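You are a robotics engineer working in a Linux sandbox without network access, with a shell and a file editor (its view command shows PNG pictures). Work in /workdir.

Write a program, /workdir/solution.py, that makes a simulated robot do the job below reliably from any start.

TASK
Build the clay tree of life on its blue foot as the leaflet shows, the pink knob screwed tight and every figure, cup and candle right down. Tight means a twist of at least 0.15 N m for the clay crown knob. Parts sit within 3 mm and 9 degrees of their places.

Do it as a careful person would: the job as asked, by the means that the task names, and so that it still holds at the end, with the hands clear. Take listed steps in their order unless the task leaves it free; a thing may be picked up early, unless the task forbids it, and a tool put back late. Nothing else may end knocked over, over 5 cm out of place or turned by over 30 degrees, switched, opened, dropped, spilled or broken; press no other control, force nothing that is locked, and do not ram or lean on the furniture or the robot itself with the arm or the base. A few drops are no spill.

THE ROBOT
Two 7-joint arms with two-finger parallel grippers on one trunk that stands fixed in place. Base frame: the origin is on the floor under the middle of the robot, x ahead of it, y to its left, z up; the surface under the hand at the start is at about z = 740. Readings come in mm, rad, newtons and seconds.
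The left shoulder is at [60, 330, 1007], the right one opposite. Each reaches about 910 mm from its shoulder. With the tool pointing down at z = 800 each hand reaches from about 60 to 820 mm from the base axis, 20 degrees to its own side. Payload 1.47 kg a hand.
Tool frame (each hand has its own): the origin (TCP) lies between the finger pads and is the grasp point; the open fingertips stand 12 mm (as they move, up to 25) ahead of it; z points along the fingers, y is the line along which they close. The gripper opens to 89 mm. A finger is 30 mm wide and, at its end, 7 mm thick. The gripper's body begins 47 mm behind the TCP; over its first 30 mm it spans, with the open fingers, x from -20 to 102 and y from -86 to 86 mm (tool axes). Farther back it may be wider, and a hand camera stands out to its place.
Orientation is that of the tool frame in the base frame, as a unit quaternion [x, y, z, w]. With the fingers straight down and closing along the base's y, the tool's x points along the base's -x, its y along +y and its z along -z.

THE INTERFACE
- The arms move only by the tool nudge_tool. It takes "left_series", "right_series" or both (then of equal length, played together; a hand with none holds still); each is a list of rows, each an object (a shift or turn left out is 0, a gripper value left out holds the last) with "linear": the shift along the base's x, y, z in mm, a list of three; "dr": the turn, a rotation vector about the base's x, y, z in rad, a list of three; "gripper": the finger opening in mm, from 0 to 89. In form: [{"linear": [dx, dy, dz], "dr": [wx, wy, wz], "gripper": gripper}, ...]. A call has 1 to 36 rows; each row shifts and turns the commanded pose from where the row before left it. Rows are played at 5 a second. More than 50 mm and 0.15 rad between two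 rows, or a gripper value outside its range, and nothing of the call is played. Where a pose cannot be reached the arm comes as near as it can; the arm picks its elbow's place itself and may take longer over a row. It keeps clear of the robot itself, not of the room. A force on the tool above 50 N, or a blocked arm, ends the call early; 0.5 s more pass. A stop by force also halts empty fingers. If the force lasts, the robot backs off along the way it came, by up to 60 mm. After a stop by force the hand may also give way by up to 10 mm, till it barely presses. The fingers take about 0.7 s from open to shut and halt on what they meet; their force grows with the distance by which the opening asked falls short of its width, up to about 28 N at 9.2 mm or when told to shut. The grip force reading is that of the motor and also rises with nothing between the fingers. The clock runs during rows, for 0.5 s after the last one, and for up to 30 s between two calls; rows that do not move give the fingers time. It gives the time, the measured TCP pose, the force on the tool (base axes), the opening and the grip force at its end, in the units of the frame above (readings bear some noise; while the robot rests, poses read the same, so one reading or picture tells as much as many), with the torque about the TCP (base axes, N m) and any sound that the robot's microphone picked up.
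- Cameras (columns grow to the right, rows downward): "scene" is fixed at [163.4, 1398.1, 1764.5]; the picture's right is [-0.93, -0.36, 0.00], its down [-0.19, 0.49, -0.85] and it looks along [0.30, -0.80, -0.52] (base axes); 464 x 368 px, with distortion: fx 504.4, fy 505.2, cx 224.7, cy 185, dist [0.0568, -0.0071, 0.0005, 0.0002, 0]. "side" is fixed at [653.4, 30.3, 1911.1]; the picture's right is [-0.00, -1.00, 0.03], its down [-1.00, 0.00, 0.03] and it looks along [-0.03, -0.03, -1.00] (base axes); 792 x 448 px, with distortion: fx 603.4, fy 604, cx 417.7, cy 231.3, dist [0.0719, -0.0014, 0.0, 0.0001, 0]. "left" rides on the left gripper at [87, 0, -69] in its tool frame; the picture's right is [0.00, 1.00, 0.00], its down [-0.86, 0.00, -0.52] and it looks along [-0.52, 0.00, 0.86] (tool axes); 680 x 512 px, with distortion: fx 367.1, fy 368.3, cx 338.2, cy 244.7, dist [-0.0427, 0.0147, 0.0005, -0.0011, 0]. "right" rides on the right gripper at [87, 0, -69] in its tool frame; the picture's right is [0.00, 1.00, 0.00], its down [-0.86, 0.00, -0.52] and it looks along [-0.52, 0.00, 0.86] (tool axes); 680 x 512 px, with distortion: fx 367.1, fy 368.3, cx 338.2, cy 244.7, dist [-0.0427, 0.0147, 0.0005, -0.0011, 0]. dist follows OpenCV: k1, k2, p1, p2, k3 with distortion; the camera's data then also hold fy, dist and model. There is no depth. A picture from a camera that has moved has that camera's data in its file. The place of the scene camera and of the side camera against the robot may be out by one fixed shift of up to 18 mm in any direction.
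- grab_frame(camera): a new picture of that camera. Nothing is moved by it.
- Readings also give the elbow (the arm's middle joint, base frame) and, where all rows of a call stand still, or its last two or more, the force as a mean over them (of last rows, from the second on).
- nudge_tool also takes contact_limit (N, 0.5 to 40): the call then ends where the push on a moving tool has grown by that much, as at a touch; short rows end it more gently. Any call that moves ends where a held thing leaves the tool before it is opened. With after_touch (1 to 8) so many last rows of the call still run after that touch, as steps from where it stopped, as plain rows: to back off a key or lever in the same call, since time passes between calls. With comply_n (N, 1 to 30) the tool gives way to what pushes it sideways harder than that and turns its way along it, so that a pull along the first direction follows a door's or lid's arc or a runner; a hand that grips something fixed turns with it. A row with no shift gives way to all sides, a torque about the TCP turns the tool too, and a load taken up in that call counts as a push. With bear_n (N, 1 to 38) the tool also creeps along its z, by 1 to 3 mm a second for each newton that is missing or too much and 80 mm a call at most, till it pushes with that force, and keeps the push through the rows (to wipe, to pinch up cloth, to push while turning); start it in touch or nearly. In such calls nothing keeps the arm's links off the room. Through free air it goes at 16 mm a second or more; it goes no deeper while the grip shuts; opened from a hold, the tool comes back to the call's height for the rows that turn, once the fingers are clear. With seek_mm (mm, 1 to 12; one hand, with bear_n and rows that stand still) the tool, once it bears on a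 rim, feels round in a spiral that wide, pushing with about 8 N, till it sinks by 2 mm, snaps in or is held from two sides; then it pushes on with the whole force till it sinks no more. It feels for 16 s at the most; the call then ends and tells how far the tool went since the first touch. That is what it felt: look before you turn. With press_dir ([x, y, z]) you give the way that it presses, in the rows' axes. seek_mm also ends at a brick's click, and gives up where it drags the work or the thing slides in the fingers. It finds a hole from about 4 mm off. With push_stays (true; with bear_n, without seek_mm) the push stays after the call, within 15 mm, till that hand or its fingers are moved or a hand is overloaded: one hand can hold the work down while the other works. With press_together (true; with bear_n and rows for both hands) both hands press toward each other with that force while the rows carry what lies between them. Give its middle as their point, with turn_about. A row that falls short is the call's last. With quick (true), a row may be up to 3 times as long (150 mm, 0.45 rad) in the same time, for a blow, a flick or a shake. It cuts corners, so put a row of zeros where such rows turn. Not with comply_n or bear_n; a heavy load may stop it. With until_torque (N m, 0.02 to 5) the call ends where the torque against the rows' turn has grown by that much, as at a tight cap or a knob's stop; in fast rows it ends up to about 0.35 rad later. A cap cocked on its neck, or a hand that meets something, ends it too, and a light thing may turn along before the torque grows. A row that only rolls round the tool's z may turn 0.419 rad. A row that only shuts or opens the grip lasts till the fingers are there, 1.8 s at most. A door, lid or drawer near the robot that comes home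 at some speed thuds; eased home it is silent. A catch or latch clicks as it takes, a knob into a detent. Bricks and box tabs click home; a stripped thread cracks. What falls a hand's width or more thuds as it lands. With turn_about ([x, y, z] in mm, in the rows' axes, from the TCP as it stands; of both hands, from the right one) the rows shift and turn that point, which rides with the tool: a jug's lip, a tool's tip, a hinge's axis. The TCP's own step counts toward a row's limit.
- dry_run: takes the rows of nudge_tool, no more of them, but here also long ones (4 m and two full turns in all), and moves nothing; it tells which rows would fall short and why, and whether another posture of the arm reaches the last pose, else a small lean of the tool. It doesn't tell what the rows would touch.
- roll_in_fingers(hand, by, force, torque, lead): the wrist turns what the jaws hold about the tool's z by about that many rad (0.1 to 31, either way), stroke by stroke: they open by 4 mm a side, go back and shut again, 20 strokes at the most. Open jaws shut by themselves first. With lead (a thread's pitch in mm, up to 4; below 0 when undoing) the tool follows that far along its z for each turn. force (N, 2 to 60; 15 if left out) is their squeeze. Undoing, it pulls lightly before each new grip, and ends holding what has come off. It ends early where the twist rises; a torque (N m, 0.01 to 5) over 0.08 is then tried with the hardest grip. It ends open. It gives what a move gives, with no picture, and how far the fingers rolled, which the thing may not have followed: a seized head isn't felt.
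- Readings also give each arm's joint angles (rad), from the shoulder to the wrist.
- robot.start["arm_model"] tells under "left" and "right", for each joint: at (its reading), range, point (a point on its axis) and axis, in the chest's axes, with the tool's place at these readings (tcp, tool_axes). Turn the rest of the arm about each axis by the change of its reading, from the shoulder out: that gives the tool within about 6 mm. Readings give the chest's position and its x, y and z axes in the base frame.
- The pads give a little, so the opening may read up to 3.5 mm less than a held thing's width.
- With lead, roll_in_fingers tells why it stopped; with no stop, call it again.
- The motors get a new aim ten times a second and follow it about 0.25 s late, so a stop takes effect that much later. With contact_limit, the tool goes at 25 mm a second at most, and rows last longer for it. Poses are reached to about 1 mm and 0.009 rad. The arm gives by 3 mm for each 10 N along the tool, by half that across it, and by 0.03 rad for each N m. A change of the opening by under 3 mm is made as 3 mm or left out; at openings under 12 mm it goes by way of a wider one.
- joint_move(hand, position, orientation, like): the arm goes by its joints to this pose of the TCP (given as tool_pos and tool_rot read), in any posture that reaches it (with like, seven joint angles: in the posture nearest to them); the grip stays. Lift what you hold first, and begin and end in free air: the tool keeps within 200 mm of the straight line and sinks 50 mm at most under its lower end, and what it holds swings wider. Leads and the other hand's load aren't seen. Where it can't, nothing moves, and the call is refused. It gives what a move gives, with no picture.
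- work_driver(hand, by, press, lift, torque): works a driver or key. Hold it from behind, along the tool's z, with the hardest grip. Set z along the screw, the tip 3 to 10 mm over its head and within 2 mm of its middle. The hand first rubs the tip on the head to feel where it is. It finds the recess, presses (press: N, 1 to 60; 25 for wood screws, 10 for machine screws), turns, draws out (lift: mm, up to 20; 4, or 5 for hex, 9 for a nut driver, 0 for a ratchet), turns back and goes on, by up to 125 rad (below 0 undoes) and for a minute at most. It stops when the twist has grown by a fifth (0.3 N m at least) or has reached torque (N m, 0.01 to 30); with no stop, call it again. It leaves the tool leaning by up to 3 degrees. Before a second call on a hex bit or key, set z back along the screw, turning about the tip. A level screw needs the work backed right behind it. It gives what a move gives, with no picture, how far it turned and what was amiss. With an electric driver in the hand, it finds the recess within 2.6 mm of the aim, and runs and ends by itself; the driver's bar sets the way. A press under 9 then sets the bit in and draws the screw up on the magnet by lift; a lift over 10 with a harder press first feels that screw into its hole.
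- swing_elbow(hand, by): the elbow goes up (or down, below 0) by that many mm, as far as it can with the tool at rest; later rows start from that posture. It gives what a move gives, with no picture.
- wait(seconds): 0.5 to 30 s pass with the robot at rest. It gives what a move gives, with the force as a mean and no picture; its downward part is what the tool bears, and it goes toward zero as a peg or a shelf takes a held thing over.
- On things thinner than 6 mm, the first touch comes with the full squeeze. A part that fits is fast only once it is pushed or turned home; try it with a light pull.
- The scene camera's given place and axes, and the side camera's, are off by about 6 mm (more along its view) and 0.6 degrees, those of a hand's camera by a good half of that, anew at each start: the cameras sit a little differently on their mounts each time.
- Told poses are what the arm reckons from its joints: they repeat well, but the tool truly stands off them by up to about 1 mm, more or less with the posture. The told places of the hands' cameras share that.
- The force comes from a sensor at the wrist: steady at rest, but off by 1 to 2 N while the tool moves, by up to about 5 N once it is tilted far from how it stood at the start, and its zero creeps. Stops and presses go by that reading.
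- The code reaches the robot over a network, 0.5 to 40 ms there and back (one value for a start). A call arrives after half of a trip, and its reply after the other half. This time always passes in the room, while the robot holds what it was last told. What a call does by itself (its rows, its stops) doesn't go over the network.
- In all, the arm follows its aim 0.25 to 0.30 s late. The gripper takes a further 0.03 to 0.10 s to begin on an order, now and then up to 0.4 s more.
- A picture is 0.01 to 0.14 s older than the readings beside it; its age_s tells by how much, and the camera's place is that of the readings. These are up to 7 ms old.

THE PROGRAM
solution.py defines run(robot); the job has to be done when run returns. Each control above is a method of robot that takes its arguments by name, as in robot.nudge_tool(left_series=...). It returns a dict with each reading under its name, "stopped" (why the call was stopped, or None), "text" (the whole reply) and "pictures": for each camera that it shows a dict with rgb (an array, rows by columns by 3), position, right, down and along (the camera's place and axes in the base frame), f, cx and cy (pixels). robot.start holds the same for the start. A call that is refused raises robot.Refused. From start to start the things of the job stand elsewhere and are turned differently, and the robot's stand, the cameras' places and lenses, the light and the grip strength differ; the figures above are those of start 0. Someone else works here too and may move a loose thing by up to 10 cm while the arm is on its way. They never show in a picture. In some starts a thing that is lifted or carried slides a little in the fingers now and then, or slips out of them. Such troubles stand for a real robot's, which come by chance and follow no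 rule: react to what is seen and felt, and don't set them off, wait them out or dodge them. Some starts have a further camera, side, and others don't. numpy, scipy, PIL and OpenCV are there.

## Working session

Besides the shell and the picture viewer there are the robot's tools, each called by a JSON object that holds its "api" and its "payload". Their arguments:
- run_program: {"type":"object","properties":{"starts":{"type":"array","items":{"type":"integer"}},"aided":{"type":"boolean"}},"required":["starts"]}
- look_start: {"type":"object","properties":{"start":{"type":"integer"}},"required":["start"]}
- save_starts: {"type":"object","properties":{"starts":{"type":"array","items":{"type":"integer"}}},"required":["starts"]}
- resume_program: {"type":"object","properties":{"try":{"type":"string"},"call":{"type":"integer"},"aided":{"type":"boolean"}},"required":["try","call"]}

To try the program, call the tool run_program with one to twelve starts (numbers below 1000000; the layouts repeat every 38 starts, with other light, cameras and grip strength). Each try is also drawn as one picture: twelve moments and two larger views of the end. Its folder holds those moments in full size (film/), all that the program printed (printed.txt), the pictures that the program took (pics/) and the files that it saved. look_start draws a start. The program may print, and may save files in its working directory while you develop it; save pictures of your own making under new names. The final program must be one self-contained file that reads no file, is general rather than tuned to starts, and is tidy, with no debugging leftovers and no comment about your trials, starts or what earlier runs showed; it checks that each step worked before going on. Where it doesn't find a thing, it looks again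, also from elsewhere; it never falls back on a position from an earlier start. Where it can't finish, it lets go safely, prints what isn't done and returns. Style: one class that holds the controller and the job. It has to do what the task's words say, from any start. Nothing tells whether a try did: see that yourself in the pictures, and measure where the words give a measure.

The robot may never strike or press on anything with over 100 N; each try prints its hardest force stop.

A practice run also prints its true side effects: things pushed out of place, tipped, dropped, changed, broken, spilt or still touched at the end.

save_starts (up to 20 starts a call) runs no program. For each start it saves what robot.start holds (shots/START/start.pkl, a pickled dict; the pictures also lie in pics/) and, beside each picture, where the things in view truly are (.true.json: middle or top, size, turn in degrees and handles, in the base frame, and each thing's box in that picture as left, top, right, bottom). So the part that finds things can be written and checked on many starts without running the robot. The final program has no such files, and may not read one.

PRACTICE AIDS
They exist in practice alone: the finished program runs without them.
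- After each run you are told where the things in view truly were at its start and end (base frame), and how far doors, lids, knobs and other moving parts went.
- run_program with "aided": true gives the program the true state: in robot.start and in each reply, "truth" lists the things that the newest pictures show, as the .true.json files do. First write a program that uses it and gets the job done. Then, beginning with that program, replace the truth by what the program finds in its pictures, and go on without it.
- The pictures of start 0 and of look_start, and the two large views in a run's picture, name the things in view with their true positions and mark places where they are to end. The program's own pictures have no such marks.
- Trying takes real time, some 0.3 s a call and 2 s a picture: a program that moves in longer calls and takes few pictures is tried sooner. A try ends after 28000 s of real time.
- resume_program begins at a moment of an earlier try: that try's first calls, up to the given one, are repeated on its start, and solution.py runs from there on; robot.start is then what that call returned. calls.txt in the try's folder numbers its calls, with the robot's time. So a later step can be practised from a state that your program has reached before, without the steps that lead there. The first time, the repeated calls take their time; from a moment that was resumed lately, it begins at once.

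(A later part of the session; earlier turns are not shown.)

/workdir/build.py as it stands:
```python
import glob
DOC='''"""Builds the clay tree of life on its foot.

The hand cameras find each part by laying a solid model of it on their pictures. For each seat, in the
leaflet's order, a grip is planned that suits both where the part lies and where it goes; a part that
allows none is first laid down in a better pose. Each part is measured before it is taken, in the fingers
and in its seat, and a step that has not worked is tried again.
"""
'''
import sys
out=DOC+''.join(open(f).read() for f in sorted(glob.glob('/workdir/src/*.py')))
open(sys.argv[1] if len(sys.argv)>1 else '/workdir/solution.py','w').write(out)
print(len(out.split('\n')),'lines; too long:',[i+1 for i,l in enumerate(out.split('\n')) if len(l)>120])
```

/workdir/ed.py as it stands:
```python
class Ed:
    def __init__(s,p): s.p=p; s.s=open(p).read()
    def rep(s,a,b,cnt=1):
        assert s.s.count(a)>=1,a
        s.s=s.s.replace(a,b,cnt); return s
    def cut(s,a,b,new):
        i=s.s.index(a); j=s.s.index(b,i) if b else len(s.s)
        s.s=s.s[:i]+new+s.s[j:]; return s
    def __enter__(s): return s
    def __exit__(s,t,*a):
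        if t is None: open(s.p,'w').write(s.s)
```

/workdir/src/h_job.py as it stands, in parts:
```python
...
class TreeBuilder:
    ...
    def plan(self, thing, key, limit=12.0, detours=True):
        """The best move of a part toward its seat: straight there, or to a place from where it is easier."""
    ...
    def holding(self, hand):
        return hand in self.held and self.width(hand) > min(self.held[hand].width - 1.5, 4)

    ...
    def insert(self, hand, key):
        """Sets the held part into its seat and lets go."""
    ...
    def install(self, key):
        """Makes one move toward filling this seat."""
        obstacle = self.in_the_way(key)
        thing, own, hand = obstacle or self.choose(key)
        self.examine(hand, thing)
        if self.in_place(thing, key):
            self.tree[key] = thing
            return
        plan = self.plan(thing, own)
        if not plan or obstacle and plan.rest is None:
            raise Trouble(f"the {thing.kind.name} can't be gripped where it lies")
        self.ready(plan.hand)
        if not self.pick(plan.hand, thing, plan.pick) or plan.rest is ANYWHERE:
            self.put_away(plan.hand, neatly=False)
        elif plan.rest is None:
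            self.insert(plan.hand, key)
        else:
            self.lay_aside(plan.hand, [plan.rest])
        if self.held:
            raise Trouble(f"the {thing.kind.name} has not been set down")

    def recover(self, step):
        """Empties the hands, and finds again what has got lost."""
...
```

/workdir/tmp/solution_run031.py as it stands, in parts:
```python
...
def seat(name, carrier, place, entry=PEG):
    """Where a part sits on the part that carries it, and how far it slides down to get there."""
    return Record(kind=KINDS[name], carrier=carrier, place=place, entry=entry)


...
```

```bash
cd /workdir && cat src/g_grips.py
```

```text
# ---------------------------------------------------------------- grips

def pinch(a, b, doubt, degrees=None):
    """Two points for the pads, how much less this grip is to be trusted, and the heading that it closes along."""
    way = unit(np.subtract(b, a)) if degrees is None else turn(Z, degrees)[:3, 0]
    return Record(points=np.array([a, b], float), doubt=doubt, way=way, width=round(np.subtract(b, a) @ way))


def across(height, width, doubt, x=0.0, degrees=0):
    return pinch(*apply(turn(Z, degrees), [(x, -width / 2, height), (x, width / 2, height)]), doubt)


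PINCHES = {
    "marigold": [across(14, 33.4, 0, degrees=15), across(14, 34.6, 0.2), across(10, 32, 0.8, degrees=15)],
    "cup": [across(16.5, 24.8, 0), across(6.2, 35.6, 1.5)],
    "bird": [across(16.7, 21, 0),
             *(pinch((-19.6, 3.1 * side, 27.5), (20.6, 0, 29.2), 1.8, -14 * side) for side in (-1, 1))],
    "sun": [across(33, 11, 0), *(pinch((-28.4, y, 33), (28.4, y, 33), 0.5) for y in (-2.5, 2.5))],
    "long candle": [across(58, 13.7, 0), across(45, 13.7, 0.3)],
    "short candle": [across(39, 13.7, 0), across(30, 13.7, 0.3)],
    "short bead": [across(11, 42, 0)],
    "tall bead": [across(22, 42, 0)],
    "knob": [across(26, 21.6, 0), across(9, 35.2, 0.3)],
    "wide bough": [across(12, 17.5, 0, 45), across(12, 17.5, 1, 62), across(12, 44.6, 0.5)],
    "narrow bough": [across(12, 44.6, 0), across(12, 17.6, 0.3, 42)],
}
# The directions, in a part's own axes, that may point up when it is laid aside.
RESTS = {"marigold": [(0.845, 0.226, 0.485), (0.961, 0.257, 0.105), (0.94, 0.25, -0.22)],
         "cup": [(0.755, 0, 0.656), (0.946, 0, -0.326)],
         "bird": [(0.22, 0.96, 0.17), (0.22, -0.96, 0.17)], "sun": [(0, 1, -0.06), (0, -1, -0.06)],
         "knob": [Z, (0.946, 0, -0.326)], "long candle": [Z, X], "short candle": [Z, X],
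         "short bead": [Z, X], "tall bead": [Z, X], "wide bough": [Z], "narrow bough": [Z]}
# A bough that has fallen over is held by the flat faces of its hub; let go at this lean, it settles on its base.
HUB_GRIPS = [Record(tool=turn(Z, tilt) @ shift(0, 4, 12) @ turn(X, -90) @ turn(Z, flip) @ DOWN
                    @ shift(z=-finger_reach(24)), width=24, axial=False, makeshift=False, cost=0)
             for tilt in range(-40, 41, 10) for flip in (0, 180)]
SETTLING = (0, 0.53, 0.848)
# Where on the pad the part is touched: how far from the fingertip, and how far from the pad's middle line.
OVERLAPS = [(4.5, 0), (7, 0), (10, 0), (15, 0), (15, -8), (15, 8),
            *((margin + 1.5, side * (15 - margin)) for margin in range(3, 12) for side in (-1, 1))]
HOVER = 45
ANYWHERE = "any bare place"


def site_of(sort, places, rise, obstacles, any_way=False, askew=0):
    """Where a part is taken or set down: the poses with their turns about its own axis, and the room round them.

    Turns that change the part's look count only with any_way, and at a penalty; askew is the penalty
    for grips that don't lie along the part's axis."""
    turns = [degrees for degrees in range(0, 360, 15) if any_way or degrees % (sort.period or 15) == 0]
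    return Record(kind=sort, rise=rise, obstacles=obstacles, askew=askew,
                  nearby=cropped(obstacles, places[0][:3, 3], 290),
                  places=np.array([place @ turn(Z, degrees) for place in places for degrees in turns]),
                  penalties=np.tile([2.5 * (degrees % (sort.period or 15) > 0) for degrees in turns], len(places)))


def only_first(site):
    return Record(**{**vars(site), "places": site.places[:1], "penalties": site.penalties[:1]})


@functools.cache
def grips(name):
    """The ways to hold a part: each with the tool's pose in the part's frame, the width and a cost."""
    sort, found = KINDS[name], []
    body = cloud([sort.skin])
    for each in PINCHES[name]:
        middle, x = each.points.mean(0), unit(np.cross(each.way, Z))
        line = pose(middle, np.column_stack([x, each.way, np.cross(x, each.way)]))
        flips = (0, 180) if sort.period == 360 or abs(middle[0]) > 0.1 else (0,)
        for flip, tilt, (depth, aside) in itertools.product(flips, range(-150, 151, 10), OVERLAPS):
            tip = line @ turn(Z, flip) @ turn(Y, -tilt) @ DOWN @ shift(-aside, 0, depth)
            tool, touch = tip @ shift(z=-finger_reach(each.width)), apply(inverse(tip), each.points)
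            hold = min(-touch[:, 2].max() - 1.5, 15 - np.abs(touch[:, 0]).max(), 8)
            if hold > 2.4 and clearance(gripper(each.width + 3), tool, body, 2) > 1.1:
                found.append(Record(tool=tool, width=each.width, axial=tilt == aside == 0, makeshift=False,
                                    cost=each.doubt + (8 - hold) ** 2 / 10 + (abs(aside) + abs(depth - 10)) / 40))
    return found


def squeeze(points, reach):
    """Where flat pads meet these points, given from the fingertips: the two spots, and how steep the part is there."""
    inside = [points[(np.abs(points[:, 0]) < 15 + more) & (points[:, 2] < more - 1)] for more in (0, 3)]
    if len(inside[0]) < 8 or inside[0][:, 2].min() < -reach:
        return None
    spots_, slope = [], 0
    for side in (-1, 1):
        most, beyond = ((side * each[:, 1]).max() for each in inside)
        spots_.append(inside[0][side * inside[0][:, 1] > most - 0.5].mean(0))
        slope = max(slope, (beyond - most) / 3)
    return np.array(spots_), slope


def makeshift_grips(sort, place):
    """Further ways to hold a part just as it lies, found from its shape."""
    body, found = cloud([sort.skin]), []
    points, middle = apply(place, sort.skin), apply(place, sort.centre)
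    lows = {max(points[:, 2].min() + 2.5, points[:, 2].max() - depth) for depth in (24, 16, 9)}
    for low, azimuth, tilt in itertools.product(lows, range(0, 360, 12), (-30, -15, 0, 15, 30, 50)):
        corner = low + 16 * abs(np.sin(np.radians(tilt)))
        for aside in np.arange(-sort.size - 10, sort.size + 10, 4):
            tip = shift(*middle[:2], corner) @ turn(Z, azimuth) @ shift(aside) @ turn(Y, -tilt) @ DOWN
            touch = squeeze(apply(inverse(tip), points), 60)
            if touch is None:
                continue
            (a, b), slope = touch
            width, askew = round(b[1] - a[1]), angle(b - a, Y)
            tool = inverse(place) @ tip @ shift(0, (a[1] + b[1]) / 2, -finger_reach(min(width, 89)))
            lever = abs(apply(inverse(tip), middle)[0] - (a[0] + b[0]) / 2)
            brink = max(5 - min(-a[2], -b[2], 15 - abs(a[0]), 15 - abs(b[0])), 0)
            if 5 < width < 80 and askew < 28 and slope < 0.5 and clearance(gripper(width + 3), tool, body, 2) > 1:
                found.append(Record(tool=tool, width=width, axial=False, makeshift=True,
                                    cost=2 + (askew / 10) ** 2 + 8 * slope + lever / 20 + brink ** 2 / 6))
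    return found


def tightness(gap):
    return (10 - np.minimum(gap, 10)) ** 2 / 35


def strain(arm, tools):
    """A quick cost of tool poses by their lean and reach; infinite for those that are out of the question."""
    tips, forth, front = tools[..., :3, 3], tools[..., :3, 2], tools[..., :3, 0]
    lean = np.degrees(np.arccos(np.clip(-forth[..., 2], -1, 1)))
    wrist = tips - 247 * forth - arm.shoulder
    reach = np.linalg.norm(wrist, axis=-1)
    outward = wrist[..., :2] / np.linalg.norm(wrist[..., :2], axis=-1, keepdims=True)
    inward = -((front[..., :2] * np.abs(forth[..., 2:]) + forth[..., :2] * front[..., 2:]) * outward).sum(-1)
    crossed = -np.sign(arm.shoulder[1]) * (tips[..., 1] - 100 * forth[..., 1])
    cost = ((lean / 50) ** 2 + (np.maximum(reach - 640, 0) / 50) ** 2 + (np.maximum(crossed - 120, 0) / 100) ** 2
            + 3 * np.maximum(inward - 0.6, 0) + 2 * np.maximum(-(forth[..., :2] * outward).sum(-1), 0))
    return np.where((lean < 88) & (reach < 712) & (crossed < 290), cost, np.inf)


def way_in(tool):
    """The direction from which open fingers come to this pose: from above, in the plane of the pads."""
    return unit(Z - tool[:3, 1] * tool[2, 1])


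def sweep(shape, tool, way, span, obstacles):
    """The least gap of a shape that is shifted from this pose along a line."""
    gap = 10
    for step in (0, 6, *np.linspace(14, span, int(span / 12))):
        gap = min(gap, clearance(shape, pose(step * way) @ tool, obstacles, 10))
        if gap < 1:
            break
    return gap


def screened(tool, obstacles):
    """Whether something stands between the camera and the fingers, at this pose or a little over it."""
    line = apply(tool, np.linspace(0.3 * LENS, LENS, 6))
    return cdist(obstacles.centres, np.concatenate([line + 20 * Z, line + 45 * Z])).min(initial=99) < 12


def access(arm, site, grip, column, penalty):
    """How the grip can be used on the part at one of the site's places, or None."""
    tool = site.places[column] @ grip.tool
    gap = sweep(gripper(grip.width), tool, Z, site.rise, site.nearby)
    if gap < 1:
        return None
    way, body = way_in(tool), apply(inverse(grip.tool), site.kind.skin)
    sizes = (grip.width, max(grip.width, round(2 * np.abs(body[:, 1]).max())))
    uses = [(0, 0)]
    for opening in {min(89, size + slack) for size in sizes for slack in (7, 12)}:
        room = min(gap, sweep(gripper(opening), tool, way, HOVER, site.nearby))
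        if room > uses[-1][0]:
            own = min(gaps(gripper(opening), body - step * way @ tool[:3, :3]).min() for step in range(0, HOVER, 7))
            uses = sorted(uses + [(min(room, own + 4) if own > 1.2 else 0, -opening)])
    gap, opening = uses[-1]
    if gap < 1:
        return None
    for stop in (tool, shift(z=max(site.rise, HOVER)) @ tool):
        angles = posture(arm, stop)
        if angles is None or abs(angles[6]) > 2.75 or limb_clearance(arm, angles, site.obstacles) < 12:
            return None
    penalty += max(0.3 - angles[5], 0) + 1.5 * screened(tool, site.nearby)
    return Record(cost=tightness(gap) + strain(arm, tool) + penalty, opening=-opening, gap=gap,
                  place=site.places[column], tool=tool, grip=grip)


def chooser(arm, site, options, shunned=()):
    """For each grip a lower bound of its cost at the site, and a function for its best use there.

    Tool poses near the shunned ones cost more."""
    if not options:
        return Record(bounds=np.zeros(0), doubts=np.zeros(0))
    tools = site.places[None] @ np.array([grip.tool for grip in options])[:, None]
    penalties = np.add.outer([0 if grip.axial else site.askew for grip in options], site.penalties, dtype=float)
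    for tool in shunned:
        alike = (tools[..., :3, :3] * tool[:3, :3]).sum((-1, -2)) > 2.87
        penalties += (np.linalg.norm(tools[..., :3, 3] - tool[:3, 3], axis=-1) < 20) * (0.4 + 1.6 * alike)
    bounds = strain(arm, tools) + penalties
    widths = np.array([grip.width for grip in options])
    for width in set(widths):
        rows = tools[widths == width]
        lowest = (rows[..., 2, :3] @ gripper(width).outermost.T).min(-1) + rows[..., 2, 3]
        gap = floor_gap(lowest - site.obstacles.floor)
        bounds[widths == width] += np.where(gap < 1, np.inf, tightness(gap))

    @functools.cache
    def best(row):
        found = None
        for column in np.argsort(bounds[row]):
            if not bounds[row, column] < (found.cost - 0.2 if found else np.inf):
                break
            use = access(arm, site, options[row], column, penalties[row, column])
            if use and (not found or use.cost < found.cost):
                found = use
        return found

    return Record(bounds=bounds.min(1), best=best, doubts=np.array([grip.cost for grip in options]))


def transfer(source, target, limit):
    """The cheapest grip, under the limit, that both choosers can use."""
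    found = None
    own = source.doubts
    bounds = own + source.bounds + target.bounds
    for row in np.argsort(bounds):
        if not bounds[row] < limit:
            break
        pick = source.best(row)
        place = pick and own[row] + pick.cost + target.bounds[row] < limit and target.best(row)
        if place and own[row] + pick.cost + place.cost < limit:
            found = Record(pick=pick, place=place, cost=own[row] + pick.cost + place.cost)
            limit = found.cost - 0.3
    return found


def cheapest(sources, targets, limit):
    """The cheapest transfer under the limit; a later hand has to be clearly better than the first."""
    best = None
    for hand in sources:
        found = transfer(sources[hand], targets[hand], best.cost - 0.8 if best else limit)
        if found:
            best = Record(**vars(found), hand=hand, rest=None)
    return best


def leading_to(plan, rest):
    return plan and Record(**{**vars(plan), "rest": rest})


def rescue(sources):
    """A plan that only gets a part out of an awkward place, or None."""
    return leading_to(cheapest(sources, sources, 60), ANYWHERE)


def rests(sort, ups, spot, height):
    """The poses in which a part of this kind is at this spot, with one of these directions pointing up."""
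    attitudes_ = [turn(Z, yaw) @ aligning(up, Z) for up in ups
                  for yaw in range(0, 360 if up[2] < 1 else sort.period or 1, 30)]
    return [resting(sort, attitude, np.r_[spot, 0], Z, height + 2 * (sort.name == "bird")) for attitude in attitudes_]


# ---------------------------------------------------------------- the leaflet

ROD_TOP = 162.0
PITCH = 1.2
SCREW_TRAVEL = 6.0
TWIST = 0.26
TIGHTENING = "tightening of the knob"


def seat(name, carrier, place, entry=PEG):
    """Where a part sits on the part that carries it, and how far it slides down to get there."""
    return Record(kind=KINDS[name], carrier=carrier, place=place, entry=entry)


def on_rod(name, height):
    return seat(name, "foot", shift(z=height), ROD_TOP - height)


ENDS = {"left": turn(Z, 0), "right": turn(Z, 180)}
SEATS = {
    **{f"{row} {end} marigold": seat("marigold", "foot", shift(x, y, 36))
       for row, y in (("far", -39), ("near", 39)) for end, x in (("left", 39), ("right", -39))},
    "short bead": on_rod("short bead", 36),
    "wide bough": on_rod("wide bough", 58),
    **{f"{end} bird": seat("bird", "wide bough", way @ shift(95, 0, 38) @ turn(Z, 180)) for end, way in ENDS.items()},
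    "tall bead": on_rod("tall bead", 82),
    "narrow bough": on_rod("narrow bough", 126),
    "knob": on_rod("knob", 150),
    **{f"upper {end} cup": seat("cup", "narrow bough", way @ shift(57, 0, 48)) for end, way in ENDS.items()},
    **{f"lower {end} cup": seat("cup", "wide bough", way @ shift(145, 0, 50)) for end, way in ENDS.items()},
    "sun": seat("sun", "foot", shift(z=183.5)),
    **{f"{tier} {end} candle": seat(f"{size} candle", f"{tier} {end} cup", shift(z=9.5), 13.5)
       for tier, size in (("upper", "short"), ("lower", "long")) for end in ENDS},
}
```

```bash
cd /workdir && python3 - <<'EOF'
from ed import Ed
with Ed('src/h_job.py') as e:
    e.rep('''        elif plan.rest is None:
            self.insert(plan.hand, key)
        else:''','''        elif plan.rest is None:
            try:
                self.insert(plan.hand, key)
            except Trouble:
                if self.holding(plan.hand):
                    self.shunned[plan.hand].append(plan.place.tool)
                raise
        else:''')
    e.rep('''        """Makes one move toward filling this seat."""''',
          '''        """Makes one move toward filling this seat; a grip that fails at the seat is shunned from then on."""''')
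EOF
python3 build.py && diff solution.py tmp/solution_run031.py; python3 -c "import ast;ast.parse(open('solution.py').read());print('ok')"; awk 'length>120' solution.py | wc -l; cat ends.py; df -h /workdir | tail -1
```

```text
2344 lines; too long: []
2232c2232
<         """Makes one move toward filling this seat; a grip that fails at the seat is shunned from then on."""
---
>         """Makes one move toward filling this seat."""
2246,2251c2246
<             try:
<                 self.insert(plan.hand, key)
<             except Trouble:
<                 if self.holding(plan.hand):
<                     self.shunned[plan.hand].append(plan.place.tool)
<                 raise
---
>             self.insert(plan.hand, key)
ok
0
import sys,glob
from PIL import Image, ImageDraw
runs=sorted(sum([glob.glob(f'/workdir/runs/{r}*') for r in sys.argv[2:]],[]))
k=[int(x) for x in sys.argv[1].split(',')]
W,H=510,384
cols=4 if len(k)*len(runs)>6 else len(k)*len(runs)
n=len(runs)*len(k)
sheet=Image.new('RGB',(W*cols,H*((n+cols-1)//cols)))
i=0
for r in runs:
    ps=sorted(glob.glob(r+'/pics/*.png'),key=lambda p:int(p.split('/')[-1].split('_')[0]))
    for j in k:
        im=Image.open(ps[-j]).convert('RGB').resize((W,H),Image.LANCZOS)
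        ImageDraw.Draw(im).text((4,4),r.split('/')[-1]+' '+ps[-j].split('/')[-1],fill=(255,255,0))
        sheet.paste(im,(W*(i%cols),H*(i//cols))); i+=1
sheet.save('/workdir/tmp/a.png')
/dev/vda        252G  3.8G   78G   5% /
```

{"api": "run_program", "payload": {"starts": [144,152,116,117,118,119,120,121,122,123]}}

```text
start 144: the program ran to its end; ended at 1984 s after 1253 calls; force stops 0; side effects: none; picture: runs/034_start144/film.png
truly, at the start (base frame, mm): short trunk bead middle [478.0, -386.0, 751.0], turned 167.0 degrees; wide clay bough middle [452.0, -138.0, 765.0], turned -82.0 degrees; tall trunk bead middle [730.0, -236.0, 762.0], turned 2.0 degrees; narrow clay bough middle [440.0, 136.0, 764.0], turned -170.0 degrees; clay marigold middle [522.0, 358.0, 759.0], turned 163.0 degrees; clay candle cup middle [545.0, -222.0, 758.0], turned -146.0 degrees; long candle middle [704.0, -379.0, 783.0], turned -112.0 degrees; clay marigold middle [511.0, 54.0, 759.0], turned -3.0 degrees; clay candle cup middle [616.0, -404.0, 767.0], turned -112.0 degrees; long candle middle [683.0, -431.0, 783.0], turned -112.0 degrees; clay marigold middle [694.0, 330.0, 759.0], turned 27.0 degrees; clay candle cup middle [595.0, -456.0, 767.0], turned -112.0 degrees; short candle middle [662.0, -483.0, 773.0], turned -112.0 degrees; clay marigold middle [786.0, 184.0, 754.0], turned -65.0 degrees; clay candle cup middle [574.0, -508.0, 767.0], turned -112.0 degrees; short candle middle [641.0, -535.0, 773.0], turned -112.0 degrees
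truly, at the end (base frame, mm): short trunk bead middle [601.0, -100.0, 787.0], turned -157.0 degrees; wide clay bough middle [600.0, -100.0, 823.0], turned 90.0 degrees; tall trunk bead middle [600.0, -100.0, 844.0], turned 30.0 degrees; narrow clay bough middle [601.0, -100.0, 890.0], turned 90.0 degrees; clay marigold middle [639.0, -139.0, 782.0], turned 149.0 degrees; clay candle cup middle [601.0, -43.0, 919.0], turned -157.0 degrees; long candle middle [602.0, 45.0, 895.0], turned -163.0 degrees; clay marigold middle [640.0, -61.0, 782.0], turned -150.0 degrees; clay candle cup middle [600.0, -245.0, 853.0], turned -164.0 degrees; long candle middle [601.0, -245.0, 895.0], turned -177.0 degrees; clay marigold middle [562.0, -61.0, 782.0], turned 0.0 degrees; clay candle cup middle [601.0, 45.0, 853.0], turned 88.0 degrees; short candle middle [601.0, -42.0, 951.0], turned -44.0 degrees; clay marigold middle [561.0, -139.0, 782.0], turned 0.0 degrees; clay candle cup middle [600.0, -157.0, 919.0], turned 136.0 degrees; short candle middle [600.0, -156.0, 951.0], turned 23.0 degrees
far right marigold: the marigold can't be set down as it is held
near right marigold: the fingers did not close on the marigold
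short bead: the short bead has moved
short bead: the short bead is no longer where it was
The tree is built.

start 152: the program ran to its end; ended at 1876 s after 1210 calls; force stops 0; side effects: none; picture: runs/034_start152/film.png
truly, at the start (base frame, mm): short trunk bead middle [469.0, -371.0, 751.0], turned 129.0 degrees; wide clay bough middle [458.0, -130.0, 765.0], turned -101.0 degrees; tall trunk bead middle [450.0, -448.0, 762.0], turned -148.0 degrees; narrow clay bough middle [507.0, 252.0, 764.0], turned -96.0 degrees; clay marigold middle [770.0, 72.0, 759.0], turned 63.0 degrees; clay candle cup middle [749.0, -212.0, 754.0], turned 79.0 degrees; long candle middle [764.0, -271.0, 783.0], turned -116.0 degrees; clay marigold middle [541.0, -92.0, 759.0], turned 0.0 degrees; clay candle cup middle [675.0, -289.0, 767.0], turned -116.0 degrees; long candle middle [739.0, -321.0, 783.0], turned -116.0 degrees; clay marigold middle [463.0, 159.0, 751.0], turned -104.0 degrees; clay candle cup middle [650.0, -339.0, 767.0], turned -116.0 degrees; short candle middle [715.0, -371.0, 773.0], turned -116.0 degrees; clay marigold middle [595.0, 345.0, 759.0], turned -107.0 degrees; clay candle cup middle [625.0, -389.0, 767.0], turned -116.0 degrees; short candle middle [690.0, -421.0, 773.0], turned -116.0 degrees
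truly, at the end (base frame, mm): short trunk bead middle [651.0, -99.0, 787.0], turned -93.0 degrees; wide clay bough middle [650.0, -100.0, 823.0], turned -90.0 degrees; tall trunk bead middle [650.0, -100.0, 844.0], turned 20.0 degrees; narrow clay bough middle [650.0, -100.0, 890.0], turned -91.0 degrees; clay marigold middle [689.0, -139.0, 782.0], turned 119.0 degrees; clay candle cup middle [651.0, 46.0, 853.0], turned 7.0 degrees; long candle middle [652.0, 46.0, 895.0], turned -91.0 degrees; clay marigold middle [690.0, -61.0, 782.0], turned -119.0 degrees; clay candle cup middle [652.0, -42.0, 919.0], turned -172.0 degrees; long candle middle [650.0, -244.0, 895.0], turned -34.0 degrees; clay marigold middle [611.0, -139.0, 782.0], turned -120.0 degrees; clay candle cup middle [649.0, -157.0, 919.0], turned -31.0 degrees; short candle middle [649.0, -157.0, 951.0], turned -91.0 degrees; clay marigold middle [612.0, -61.0, 782.0], turned -60.0 degrees; clay candle cup middle [650.0, -244.0, 853.0], turned -110.0 degrees; short candle middle [652.0, -42.0, 951.0], turned -45.0 degrees
knob: the knob has moved
knob: the knob is no longer where it was
knob: the right hand was stopped: stopped in row 6 (right hand): the held thing left the tool; the commanded pose is now the measured one
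The tree is built.

start 116: the program ran to its end; ended at 1926 s after 1245 calls; force stops 0; side effects: none; picture: runs/034_start116/film.png
truly, at the start (base frame, mm): short trunk bead middle [453.0, -277.0, 751.0], turned -135.0 degrees; wide clay bough middle [317.0, -187.0, 765.0], turned -92.0 degrees; tall trunk bead middle [372.0, -399.0, 762.0], turned -25.0 degrees; narrow clay bough middle [366.0, 161.0, 764.0], turned 93.0 degrees; clay marigold middle [620.0, 374.0, 759.0], turned 130.0 degrees; clay candle cup middle [583.0, -270.0, 767.0], turned -91.0 degrees; long candle middle [655.0, -271.0, 783.0], turned -91.0 degrees; clay marigold middle [461.0, 468.0, 751.0], turned 10.0 degrees; clay candle cup middle [583.0, -326.0, 767.0], turned -91.0 degrees; long candle middle [655.0, -327.0, 783.0], turned -91.0 degrees; clay marigold middle [643.0, 314.0, 751.0], turned -154.0 degrees; clay candle cup middle [582.0, -382.0, 767.0], turned -91.0 degrees; short candle middle [654.0, -383.0, 773.0], turned -91.0 degrees; clay marigold middle [534.0, 20.0, 759.0], turned -57.0 degrees; clay candle cup middle [581.0, -438.0, 767.0], turned -91.0 degrees; short candle middle [653.0, -439.0, 773.0], turned -91.0 degrees
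truly, at the end (base frame, mm): short trunk bead middle [500.0, -100.0, 787.0], turned 13.0 degrees; wide clay bough middle [500.0, -100.0, 823.0], turned 90.0 degrees; tall trunk bead middle [500.0, -100.0, 844.0], turned 51.0 degrees; narrow clay bough middle [500.0, -100.0, 890.0], turned 89.0 degrees; clay marigold middle [539.0, -139.0, 782.0], turned 119.0 degrees; clay candle cup middle [501.0, 45.0, 853.0], turned 7.0 degrees; long candle middle [501.0, 45.0, 895.0], turned -138.0 degrees; clay marigold middle [461.0, -139.0, 782.0], turned 90.0 degrees; clay candle cup middle [501.0, -43.0, 919.0], turned 103.0 degrees; long candle middle [499.0, -246.0, 895.0], turned 167.0 degrees; clay marigold middle [461.0, -61.0, 782.0], turned 30.0 degrees; clay candle cup middle [500.0, -245.0, 853.0], turned -89.0 degrees; short candle middle [501.0, -42.0, 951.0], turned -6.0 degrees; clay marigold middle [539.0, -61.0, 782.0], turned 179.0 degrees; clay candle cup middle [499.0, -157.0, 919.0], turned 160.0 degrees; short candle middle [499.0, -157.0, 951.0], turned -12.0 degrees
wide bough: the right hand was stopped: stopped in row 6 (right hand): the held thing left the tool; the commanded pose is now the measured one
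right bird: the fingers did not close on the bird
sun: the left hand was stopped: stopped in row 6 (left hand): the held thing left the tool; the commanded pose is now the measured one
The tree is built.

start 117: the program ran to its end; ended at 1792 s after 1134 calls; force stops 0; side effects: none; picture: runs/034_start117/film.png
truly, at the start (base frame, mm): short trunk bead middle [475.0, -372.0, 751.0], turned 62.0 degrees; wide clay bough middle [498.0, -165.0, 765.0], turned 86.0 degrees; tall trunk bead middle [799.0, -275.0, 762.0], turned -49.0 degrees; narrow clay bough middle [756.0, 163.0, 764.0], turned 90.0 degrees; clay marigold middle [463.0, 232.0, 759.0], turned 162.0 degrees; clay candle cup middle [674.0, -297.0, 758.0], turned 28.0 degrees; long candle middle [665.0, -380.0, 783.0], turned -91.0 degrees; clay marigold middle [754.0, 275.0, 759.0], turned -61.0 degrees; clay candle cup middle [592.0, -435.0, 767.0], turned -91.0 degrees; long candle middle [664.0, -436.0, 783.0], turned -91.0 degrees; clay marigold middle [791.0, -204.0, 759.0], turned -81.0 degrees; clay candle cup middle [591.0, -491.0, 767.0], turned -91.0 degrees; short candle middle [663.0, -492.0, 773.0], turned -91.0 degrees; clay marigold middle [421.0, -130.0, 759.0], turned -131.0 degrees; clay candle cup middle [590.0, -547.0, 767.0], turned -91.0 degrees; short candle middle [662.0, -548.0, 773.0], turned -91.0 degrees
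truly, at the end (base frame, mm): short trunk bead middle [650.0, -149.0, 787.0], turned 96.0 degrees; wide clay bough middle [650.0, -150.0, 823.0], turned -90.0 degrees; tall trunk bead middle [650.0, -151.0, 844.0], turned 30.0 degrees; narrow clay bough middle [650.0, -150.0, 890.0], turned 90.0 degrees; clay marigold middle [611.0, -189.0, 782.0], turned -150.0 degrees; clay candle cup middle [650.0, -295.0, 853.0], turned -87.0 degrees; long candle middle [651.0, -5.0, 895.0], turned -70.0 degrees; clay marigold middle [611.0, -112.0, 782.0], turned -90.0 degrees; clay candle cup middle [650.0, -207.0, 919.0], turned 86.0 degrees; long candle middle [649.0, -295.0, 895.0], turned -129.0 degrees; clay marigold middle [689.0, -189.0, 782.0], turned -30.0 degrees; clay candle cup middle [651.0, -5.0, 853.0], turned -32.0 degrees; short candle middle [651.0, -207.0, 951.0], turned -52.0 degrees; clay marigold middle [689.0, -111.0, 782.0], turned 120.0 degrees; clay candle cup middle [651.0, -93.0, 919.0], turned 39.0 degrees; short candle middle [651.0, -93.0, 951.0], turned -82.0 degrees
left bird: the right hand was stopped: stopped in row 9 (right hand): the force on the tool changed by as much as was asked; the commanded pose now lies on the row's line, as far along as the tool got
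The tree is built.

start 118: the program ran to its end; ended at 1805 s after 1167 calls; force stops 0; side effects: none; picture: runs/034_start118/film.png
truly, at the start (base frame, mm): short trunk bead middle [329.0, -135.0, 751.0], turned 178.0 degrees; wide clay bough middle [416.0, -127.0, 765.0], turned -83.0 degrees; tall trunk bead middle [343.0, -333.0, 762.0], turned -68.0 degrees; narrow clay bough middle [406.0, 145.0, 764.0], turned 87.0 degrees; clay marigold middle [465.0, 151.0, 759.0], turned -84.0 degrees; clay candle cup middle [499.0, -266.0, 758.0], turned 139.0 degrees; long candle middle [507.0, -336.0, 783.0], turned -85.0 degrees; clay marigold middle [523.0, 30.0, 759.0], turned 180.0 degrees; clay candle cup middle [440.0, -398.0, 767.0], turned -85.0 degrees; long candle middle [512.0, -391.0, 783.0], turned -85.0 degrees; clay marigold middle [677.0, 307.0, 759.0], turned -162.0 degrees; clay candle cup middle [445.0, -454.0, 767.0], turned -85.0 degrees; short candle middle [517.0, -447.0, 773.0], turned -85.0 degrees; clay marigold middle [680.0, -71.0, 759.0], turned 143.0 degrees; clay candle cup middle [450.0, -509.0, 767.0], turned -85.0 degrees; short candle middle [522.0, -503.0, 773.0], turned -85.0 degrees
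truly, at the end (base frame, mm): short trunk bead middle [551.0, -101.0, 787.0], turned -71.0 degrees; wide clay bough middle [550.0, -100.0, 823.0], turned -89.0 degrees; tall trunk bead middle [550.0, -100.0, 844.0], turned -40.0 degrees; narrow clay bough middle [550.0, -100.0, 890.0], turned -89.0 degrees; clay marigold middle [511.0, -139.0, 782.0], turned 1.0 degrees; clay candle cup middle [552.0, -246.0, 853.0], turned 158.0 degrees; long candle middle [552.0, -246.0, 895.0], turned -164.0 degrees; clay marigold middle [589.0, -139.0, 782.0], turned -90.0 degrees; clay candle cup middle [551.0, -158.0, 919.0], turned 144.0 degrees; long candle middle [547.0, 45.0, 895.0], turned 10.0 degrees; clay marigold middle [589.0, -62.0, 782.0], turned 180.0 degrees; clay candle cup middle [549.0, -43.0, 919.0], turned 122.0 degrees; short candle middle [549.0, -42.0, 951.0], turned 39.0 degrees; clay marigold middle [511.0, -61.0, 782.0], turned 90.0 degrees; clay candle cup middle [547.0, 45.0, 853.0], turned -20.0 degrees; short candle middle [551.0, -158.0, 951.0], turned -148.0 degrees
The tree is built.

start 119: the program ran to its end; ended at 1825 s after 1170 calls; force stops 0; side effects: none; picture: runs/034_start119/film.png
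truly, at the start (base frame, mm): short trunk bead middle [428.0, -213.0, 751.0], turned -38.0 degrees; wide clay bough middle [427.0, -9.0, 765.0], turned 98.0 degrees; tall trunk bead middle [832.0, -187.0, 762.0], turned -57.0 degrees; narrow clay bough middle [412.0, 375.0, 764.0], turned -123.0 degrees; clay marigold middle [646.0, 484.0, 759.0], turned -54.0 degrees; clay candle cup middle [578.0, -208.0, 767.0], turned -90.0 degrees; long candle middle [650.0, -208.0, 783.0], turned -90.0 degrees; clay marigold middle [721.0, 235.0, 759.0], turned 159.0 degrees; clay candle cup middle [578.0, -264.0, 767.0], turned -90.0 degrees; long candle middle [650.0, -264.0, 783.0], turned -90.0 degrees; clay marigold middle [576.0, 505.0, 759.0], turned -124.0 degrees; clay candle cup middle [578.0, -320.0, 767.0], turned -90.0 degrees; short candle middle [650.0, -320.0, 773.0], turned -90.0 degrees; clay marigold middle [649.0, 133.0, 759.0], turned 1.0 degrees; clay candle cup middle [577.0, -376.0, 767.0], turned -90.0 degrees; short candle middle [649.0, -376.0, 773.0], turned -90.0 degrees
truly, at the end (base frame, mm): short trunk bead middle [601.0, 0.0, 787.0], turned -137.0 degrees; wide clay bough middle [601.0, 0.0, 823.0], turned -90.0 degrees; tall trunk bead middle [600.0, 0.0, 844.0], turned 32.0 degrees; narrow clay bough middle [601.0, 0.0, 890.0], turned -90.0 degrees; clay marigold middle [561.0, 39.0, 782.0], turned -120.0 degrees; clay candle cup middle [601.0, 145.0, 853.0], turned -119.0 degrees; long candle middle [601.0, 146.0, 895.0], turned -133.0 degrees; clay marigold middle [561.0, -39.0, 782.0], turned -151.0 degrees; clay candle cup middle [601.0, 57.0, 919.0], turned -122.0 degrees; long candle middle [600.0, -144.0, 895.0], turned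 3.0 degrees; clay marigold middle [640.0, 39.0, 782.0], turned 90.0 degrees; clay candle cup middle [600.0, -145.0, 853.0], turned -145.0 degrees; short candle middle [601.0, 58.0, 951.0], turned -106.0 degrees; clay marigold middle [640.0, -39.0, 782.0], turned 30.0 degrees; clay candle cup middle [601.0, -57.0, 919.0], turned 29.0 degrees; short candle middle [601.0, -56.0, 951.0], turned -12.0 degrees
right bird: the fingers did not close on the bird
The tree is built.

start 120: the program ran to its end; ended at 1973 s after 1241 calls; force stops 0; side effects: none; picture: runs/034_start120/film.png
truly, at the start (base frame, mm): short trunk bead middle [390.0, -564.0, 751.0], turned 6.0 degrees; wide clay bough middle [392.0, -240.0, 765.0], turned -87.0 degrees; tall trunk bead middle [470.0, -237.0, 762.0], turned 141.0 degrees; narrow clay bough middle [355.0, 164.0, 764.0], turned -140.0 degrees; clay marigold middle [667.0, 14.0, 759.0], turned -137.0 degrees; clay candle cup middle [595.0, -312.0, 767.0], turned -64.0 degrees; long candle middle [660.0, -280.0, 783.0], turned -64.0 degrees; clay marigold middle [495.0, 368.0, 759.0], turned -150.0 degrees; clay candle cup middle [619.0, -362.0, 767.0], turned -64.0 degrees; long candle middle [684.0, -330.0, 783.0], turned -64.0 degrees; clay marigold middle [395.0, 9.0, 759.0], turned -154.0 degrees; clay candle cup middle [644.0, -412.0, 767.0], turned -64.0 degrees; short candle middle [709.0, -381.0, 773.0], turned -64.0 degrees; clay marigold middle [715.0, -205.0, 759.0], turned -93.0 degrees; clay candle cup middle [668.0, -463.0, 767.0], turned -64.0 degrees; short candle middle [733.0, -431.0, 773.0], turned -64.0 degrees
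truly, at the end (base frame, mm): short trunk bead middle [550.0, -99.0, 787.0], turned 60.0 degrees; wide clay bough middle [550.0, -100.0, 823.0], turned -89.0 degrees; tall trunk bead middle [551.0, -100.0, 844.0], turned 128.0 degrees; narrow clay bough middle [550.0, -100.0, 890.0], turned 91.0 degrees; clay marigold middle [589.0, -139.0, 782.0], turned -60.0 degrees; clay candle cup middle [548.0, 45.0, 853.0], turned -127.0 degrees; long candle middle [548.0, 46.0, 895.0], turned 60.0 degrees; clay marigold middle [512.0, -61.0, 782.0], turned 120.0 degrees; clay candle cup middle [549.0, -42.0, 919.0], turned -4.0 degrees; long candle middle [552.0, -244.0, 895.0], turned 23.0 degrees; clay marigold middle [511.0, -139.0, 782.0], turned -120.0 degrees; clay candle cup middle [552.0, -244.0, 853.0], turned -142.0 degrees; short candle middle [551.0, -156.0, 951.0], turned 56.0 degrees; clay marigold middle [589.0, -61.0, 782.0], turned -120.0 degrees; clay candle cup middle [551.0, -157.0, 919.0], turned -56.0 degrees; short candle middle [549.0, -42.0, 951.0], turned 37.0 degrees
left bird: the fingers did not close on the bird
right bird: the bird can't be set down as it is held
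The tree is built.

start 121: the program ran to its end; ended at 1930 s after 1321 calls; force stops 0; side effects: none; picture: runs/034_start121/film.png
truly, at the start (base frame, mm): short trunk bead middle [447.0, -484.0, 751.0], turned 100.0 degrees; wide clay bough middle [451.0, -123.0, 765.0], turned 85.0 degrees; tall trunk bead middle [505.0, -373.0, 762.0], turned -93.0 degrees; narrow clay bough middle [474.0, 240.0, 764.0], turned -149.0 degrees; clay marigold middle [453.0, 92.0, 759.0], turned 103.0 degrees; clay candle cup middle [532.0, -288.0, 758.0], turned -142.0 degrees; long candle middle [694.0, -341.0, 783.0], turned -62.0 degrees; clay marigold middle [540.0, 54.0, 759.0], turned -23.0 degrees; clay candle cup middle [656.0, -424.0, 767.0], turned -62.0 degrees; long candle middle [720.0, -391.0, 783.0], turned -62.0 degrees; clay marigold middle [520.0, 360.0, 759.0], turned -64.0 degrees; clay candle cup middle [682.0, -474.0, 767.0], turned -62.0 degrees; short candle middle [746.0, -441.0, 773.0], turned -62.0 degrees; clay marigold middle [781.0, 285.0, 759.0], turned -7.0 degrees; clay candle cup middle [708.0, -524.0, 767.0], turned -62.0 degrees; short candle middle [772.0, -490.0, 773.0], turned -62.0 degrees
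truly, at the end (base frame, mm): short trunk bead middle [651.0, -101.0, 787.0], turned 160.0 degrees; wide clay bough middle [650.0, -100.0, 823.0], turned 90.0 degrees; tall trunk bead middle [650.0, -100.0, 844.0], turned -77.0 degrees; narrow clay bough middle [650.0, -100.0, 890.0], turned -92.0 degrees; clay marigold middle [689.0, -139.0, 782.0], turned -120.0 degrees; clay candle cup middle [648.0, -157.0, 919.0], turned -43.0 degrees; long candle middle [651.0, -245.0, 895.0], turned -119.0 degrees; clay marigold middle [611.0, -61.0, 782.0], turned -61.0 degrees; clay candle cup middle [653.0, -43.0, 919.0], turned -125.0 degrees; long candle middle [651.0, 46.0, 895.0], turned -62.0 degrees; clay marigold middle [689.0, -61.0, 782.0], turned -90.0 degrees; clay candle cup middle [650.0, 45.0, 853.0], turned -46.0 degrees; short candle middle [653.0, -42.0, 951.0], turned 11.0 degrees; clay marigold middle [611.0, -139.0, 782.0], turned 0.0 degrees; clay candle cup middle [650.0, -245.0, 853.0], turned -135.0 degrees; short candle middle [649.0, -157.0, 951.0], turned 10.0 degrees
The tree is built.

start 122: the program ran to its end; ended at 2026 s after 1320 calls; force stops 0; side effects: none; picture: runs/034_start122/film.png
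truly, at the start (base frame, mm): short trunk bead middle [529.0, -209.0, 751.0], turned 141.0 degrees; wide clay bough middle [390.0, 143.0, 765.0], turned 105.0 degrees; tall trunk bead middle [406.0, -202.0, 762.0], turned 89.0 degrees; narrow clay bough middle [738.0, 523.0, 764.0], turned 78.0 degrees; clay marigold middle [506.0, 246.0, 759.0], turned -84.0 degrees; clay candle cup middle [570.0, -58.0, 758.0], turned -19.0 degrees; long candle middle [709.0, -143.0, 783.0], turned -88.0 degrees; clay marigold middle [551.0, 191.0, 754.0], turned 26.0 degrees; clay candle cup middle [640.0, -202.0, 767.0], turned -88.0 degrees; long candle middle [712.0, -199.0, 783.0], turned -88.0 degrees; clay marigold middle [749.0, 366.0, 759.0], turned 15.0 degrees; clay candle cup middle [642.0, -258.0, 767.0], turned -88.0 degrees; short candle middle [714.0, -255.0, 773.0], turned -88.0 degrees; clay marigold middle [450.0, 443.0, 759.0], turned -149.0 degrees; clay candle cup middle [644.0, -314.0, 767.0], turned -88.0 degrees; short candle middle [716.0, -311.0, 773.0], turned -88.0 degrees
truly, at the end (base frame, mm): short trunk bead middle [600.0, 100.0, 787.0], turned 135.0 degrees; wide clay bough middle [600.0, 100.0, 823.0], turned 90.0 degrees; tall trunk bead middle [600.0, 100.0, 844.0], turned 103.0 degrees; narrow clay bough middle [600.0, 100.0, 890.0], turned -90.0 degrees; clay marigold middle [639.0, 139.0, 782.0], turned 120.0 degrees; clay candle cup middle [600.0, 157.0, 919.0], turned 140.0 degrees; long candle middle [600.0, -45.0, 895.0], turned -36.0 degrees; clay marigold middle [562.0, 61.0, 782.0], turned 30.0 degrees; clay candle cup middle [601.0, 44.0, 919.0], turned 25.0 degrees; long candle middle [601.0, 245.0, 895.0], turned -43.0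 degrees; clay marigold middle [561.0, 139.0, 782.0], turned 0.0 degrees; clay candle cup middle [600.0, 245.0, 853.0], turned -90.0 degrees; short candle middle [600.0, 157.0, 951.0], turned 52.0 degrees; clay marigold middle [639.0, 61.0, 782.0], turned -90.0 degrees; clay candle cup middle [600.0, -45.0, 853.0], turned 133.0 degrees; short candle middle [601.0, 44.0, 951.0], turned -35.0 degrees
lower right cup: the lower right cup does not go in
sun: the right hand fell short: stopped in row 16 (right hand): the force on the tool changed by as much as was asked; the commanded pose now lies on the row's line, as far along as the tool got
The tree is built.

start 123: the program ran to its end; ended at 2033 s after 1316 calls; force stops 0; side effects: none; picture: runs/034_start123/film.png
truly, at the start (base frame, mm): short trunk bead middle [519.0, -193.0, 751.0], turned 8.0 degrees; wide clay bough middle [507.0, 25.0, 765.0], turned -94.0 degrees; tall trunk bead middle [427.0, 34.0, 762.0], turned -64.0 degrees; narrow clay bough middle [479.0, 323.0, 764.0], turned 63.0 degrees; clay marigold middle [520.0, 265.0, 759.0], turned 150.0 degrees; clay candle cup middle [642.0, -111.0, 767.0], turned -94.0 degrees; long candle middle [714.0, -116.0, 783.0], turned -94.0 degrees; clay marigold middle [685.0, 172.0, 759.0], turned 98.0 degrees; clay candle cup middle [638.0, -167.0, 767.0], turned -94.0 degrees; long candle middle [710.0, -172.0, 783.0], turned -94.0 degrees; clay marigold middle [790.0, 344.0, 759.0], turned 116.0 degrees; clay candle cup middle [634.0, -223.0, 767.0], turned -94.0 degrees; short candle middle [706.0, -228.0, 773.0], turned -94.0 degrees; clay marigold middle [469.0, 445.0, 759.0], turned 178.0 degrees; clay candle cup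 middle [543.0, -265.0, 758.0], turned -148.0 degrees; short candle middle [702.0, -284.0, 773.0], turned -94.0 degrees
truly, at the end (base frame, mm): short trunk bead middle [646.0, 49.0, 787.0], turned 10.0 degrees; wide clay bough middle [645.0, 49.0, 823.0], turned -97.0 degrees; tall trunk bead middle [645.0, 49.0, 844.0], turned -51.0 degrees; narrow clay bough middle [645.0, 49.0, 890.0], turned 82.0 degrees; clay marigold middle [602.0, 15.0, 782.0], turned 113.0 degrees; clay candle cup middle [664.0, 193.0, 853.0], turned -99.0 degrees; long candle middle [664.0, 193.0, 895.0], turned -150.0 degrees; clay marigold middle [678.0, 5.0, 782.0], turned -157.0 degrees; clay candle cup middle [626.0, -95.0, 853.0], turned -76.0 degrees; long candle middle [626.0, -95.0, 895.0], turned 164.0 degrees; clay marigold middle [612.0, 92.0, 782.0], turned 113.0 degrees; clay candle cup middle [652.0, 106.0, 919.0], turned -172.0 degrees; short candle middle [652.0, 105.0, 951.0], turned -124.0 degrees; clay marigold middle [689.0, 82.0, 782.0], turned 83.0 degrees; clay candle cup middle [638.0, -7.0, 919.0], turned 154.0 degrees; short candle middle [638.0, -7.0, 951.0], turned -102.0 degrees
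upper left cup: the fingers did not close on the cup
lower right cup: the cup is no longer where it was
lower right cup: the left hand was stopped: stopped in row 6 (left hand): the held thing left the tool; the commanded pose is now the measured one
lower right cup: the cup is no longer where it was
The tree is built.
```

```bash
cd /workdir && python3 ends.py 1,3 034_start && cp solution.py tmp/solution_run034.py; ls runs/034_start123 runs/034_start123/film; cat pics.py; head -c 600 runs/034_start123/calls.txt
```

```text
runs/034_start123:
calls.txt
film
film.png
pics
printed.txt
solution.py

runs/034_start123/film:
00_0s.png
01_46s.png
02_123s.png
03_183s.png
04_300s.png
05_465s.png
06_717s.png
07_934s.png
08_1169s.png
09_1368s.png
10_1685s.png
11_2033s.png
from lib import *
import glob
from PIL import Image
run=sys.argv[1]; ims=[]
for c in sys.argv[2:]:
    f=glob.glob(f'runs/{run}/pics/{int(c):03d}_*.png')[0]; ims.append(lab(cv2.resize(np.array(Image.open(f).convert('RGB'))[::-1,::-1].copy(),None,fx=.7,fy=.7,interpolation=cv2.INTER_AREA),c))
sheet(ims,3,'tmp/a.png')
1 2.4 s nudge_tool
2 4.9 s nudge_tool
3 5.9 s wait
4 5.9 s grab_frame
5 8.1 s nudge_tool
6 9.2 s wait
7 9.2 s grab_frame
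8 11.2 s nudge_tool
9 12.2 s wait
10 12.2 s grab_frame
11 14.2 s nudge_tool
12 15.2 s wait
13 15.2 s grab_frame
14 17.4 s nudge_tool
15 18.4 s wait
16 18.4 s grab_frame
17 20.4 s nudge_tool
18 21.4 s wait
19 21.4 s grab_frame
20 22.6 s nudge_tool
21 23.6 s wait
22 23.6 s grab_frame
23 24.8 s nudge_tool
24 27.1 s nudge_tool
25 28.3 s nudge_tool
26 29.3 s wait
27 29.3 s grab_frame
28 31.5 s nudge_tool
29 32.5 s wait
30 32.5 s grab_frame
31 34.8 s nudge_tool
32 35.8 s wait
33 3
```

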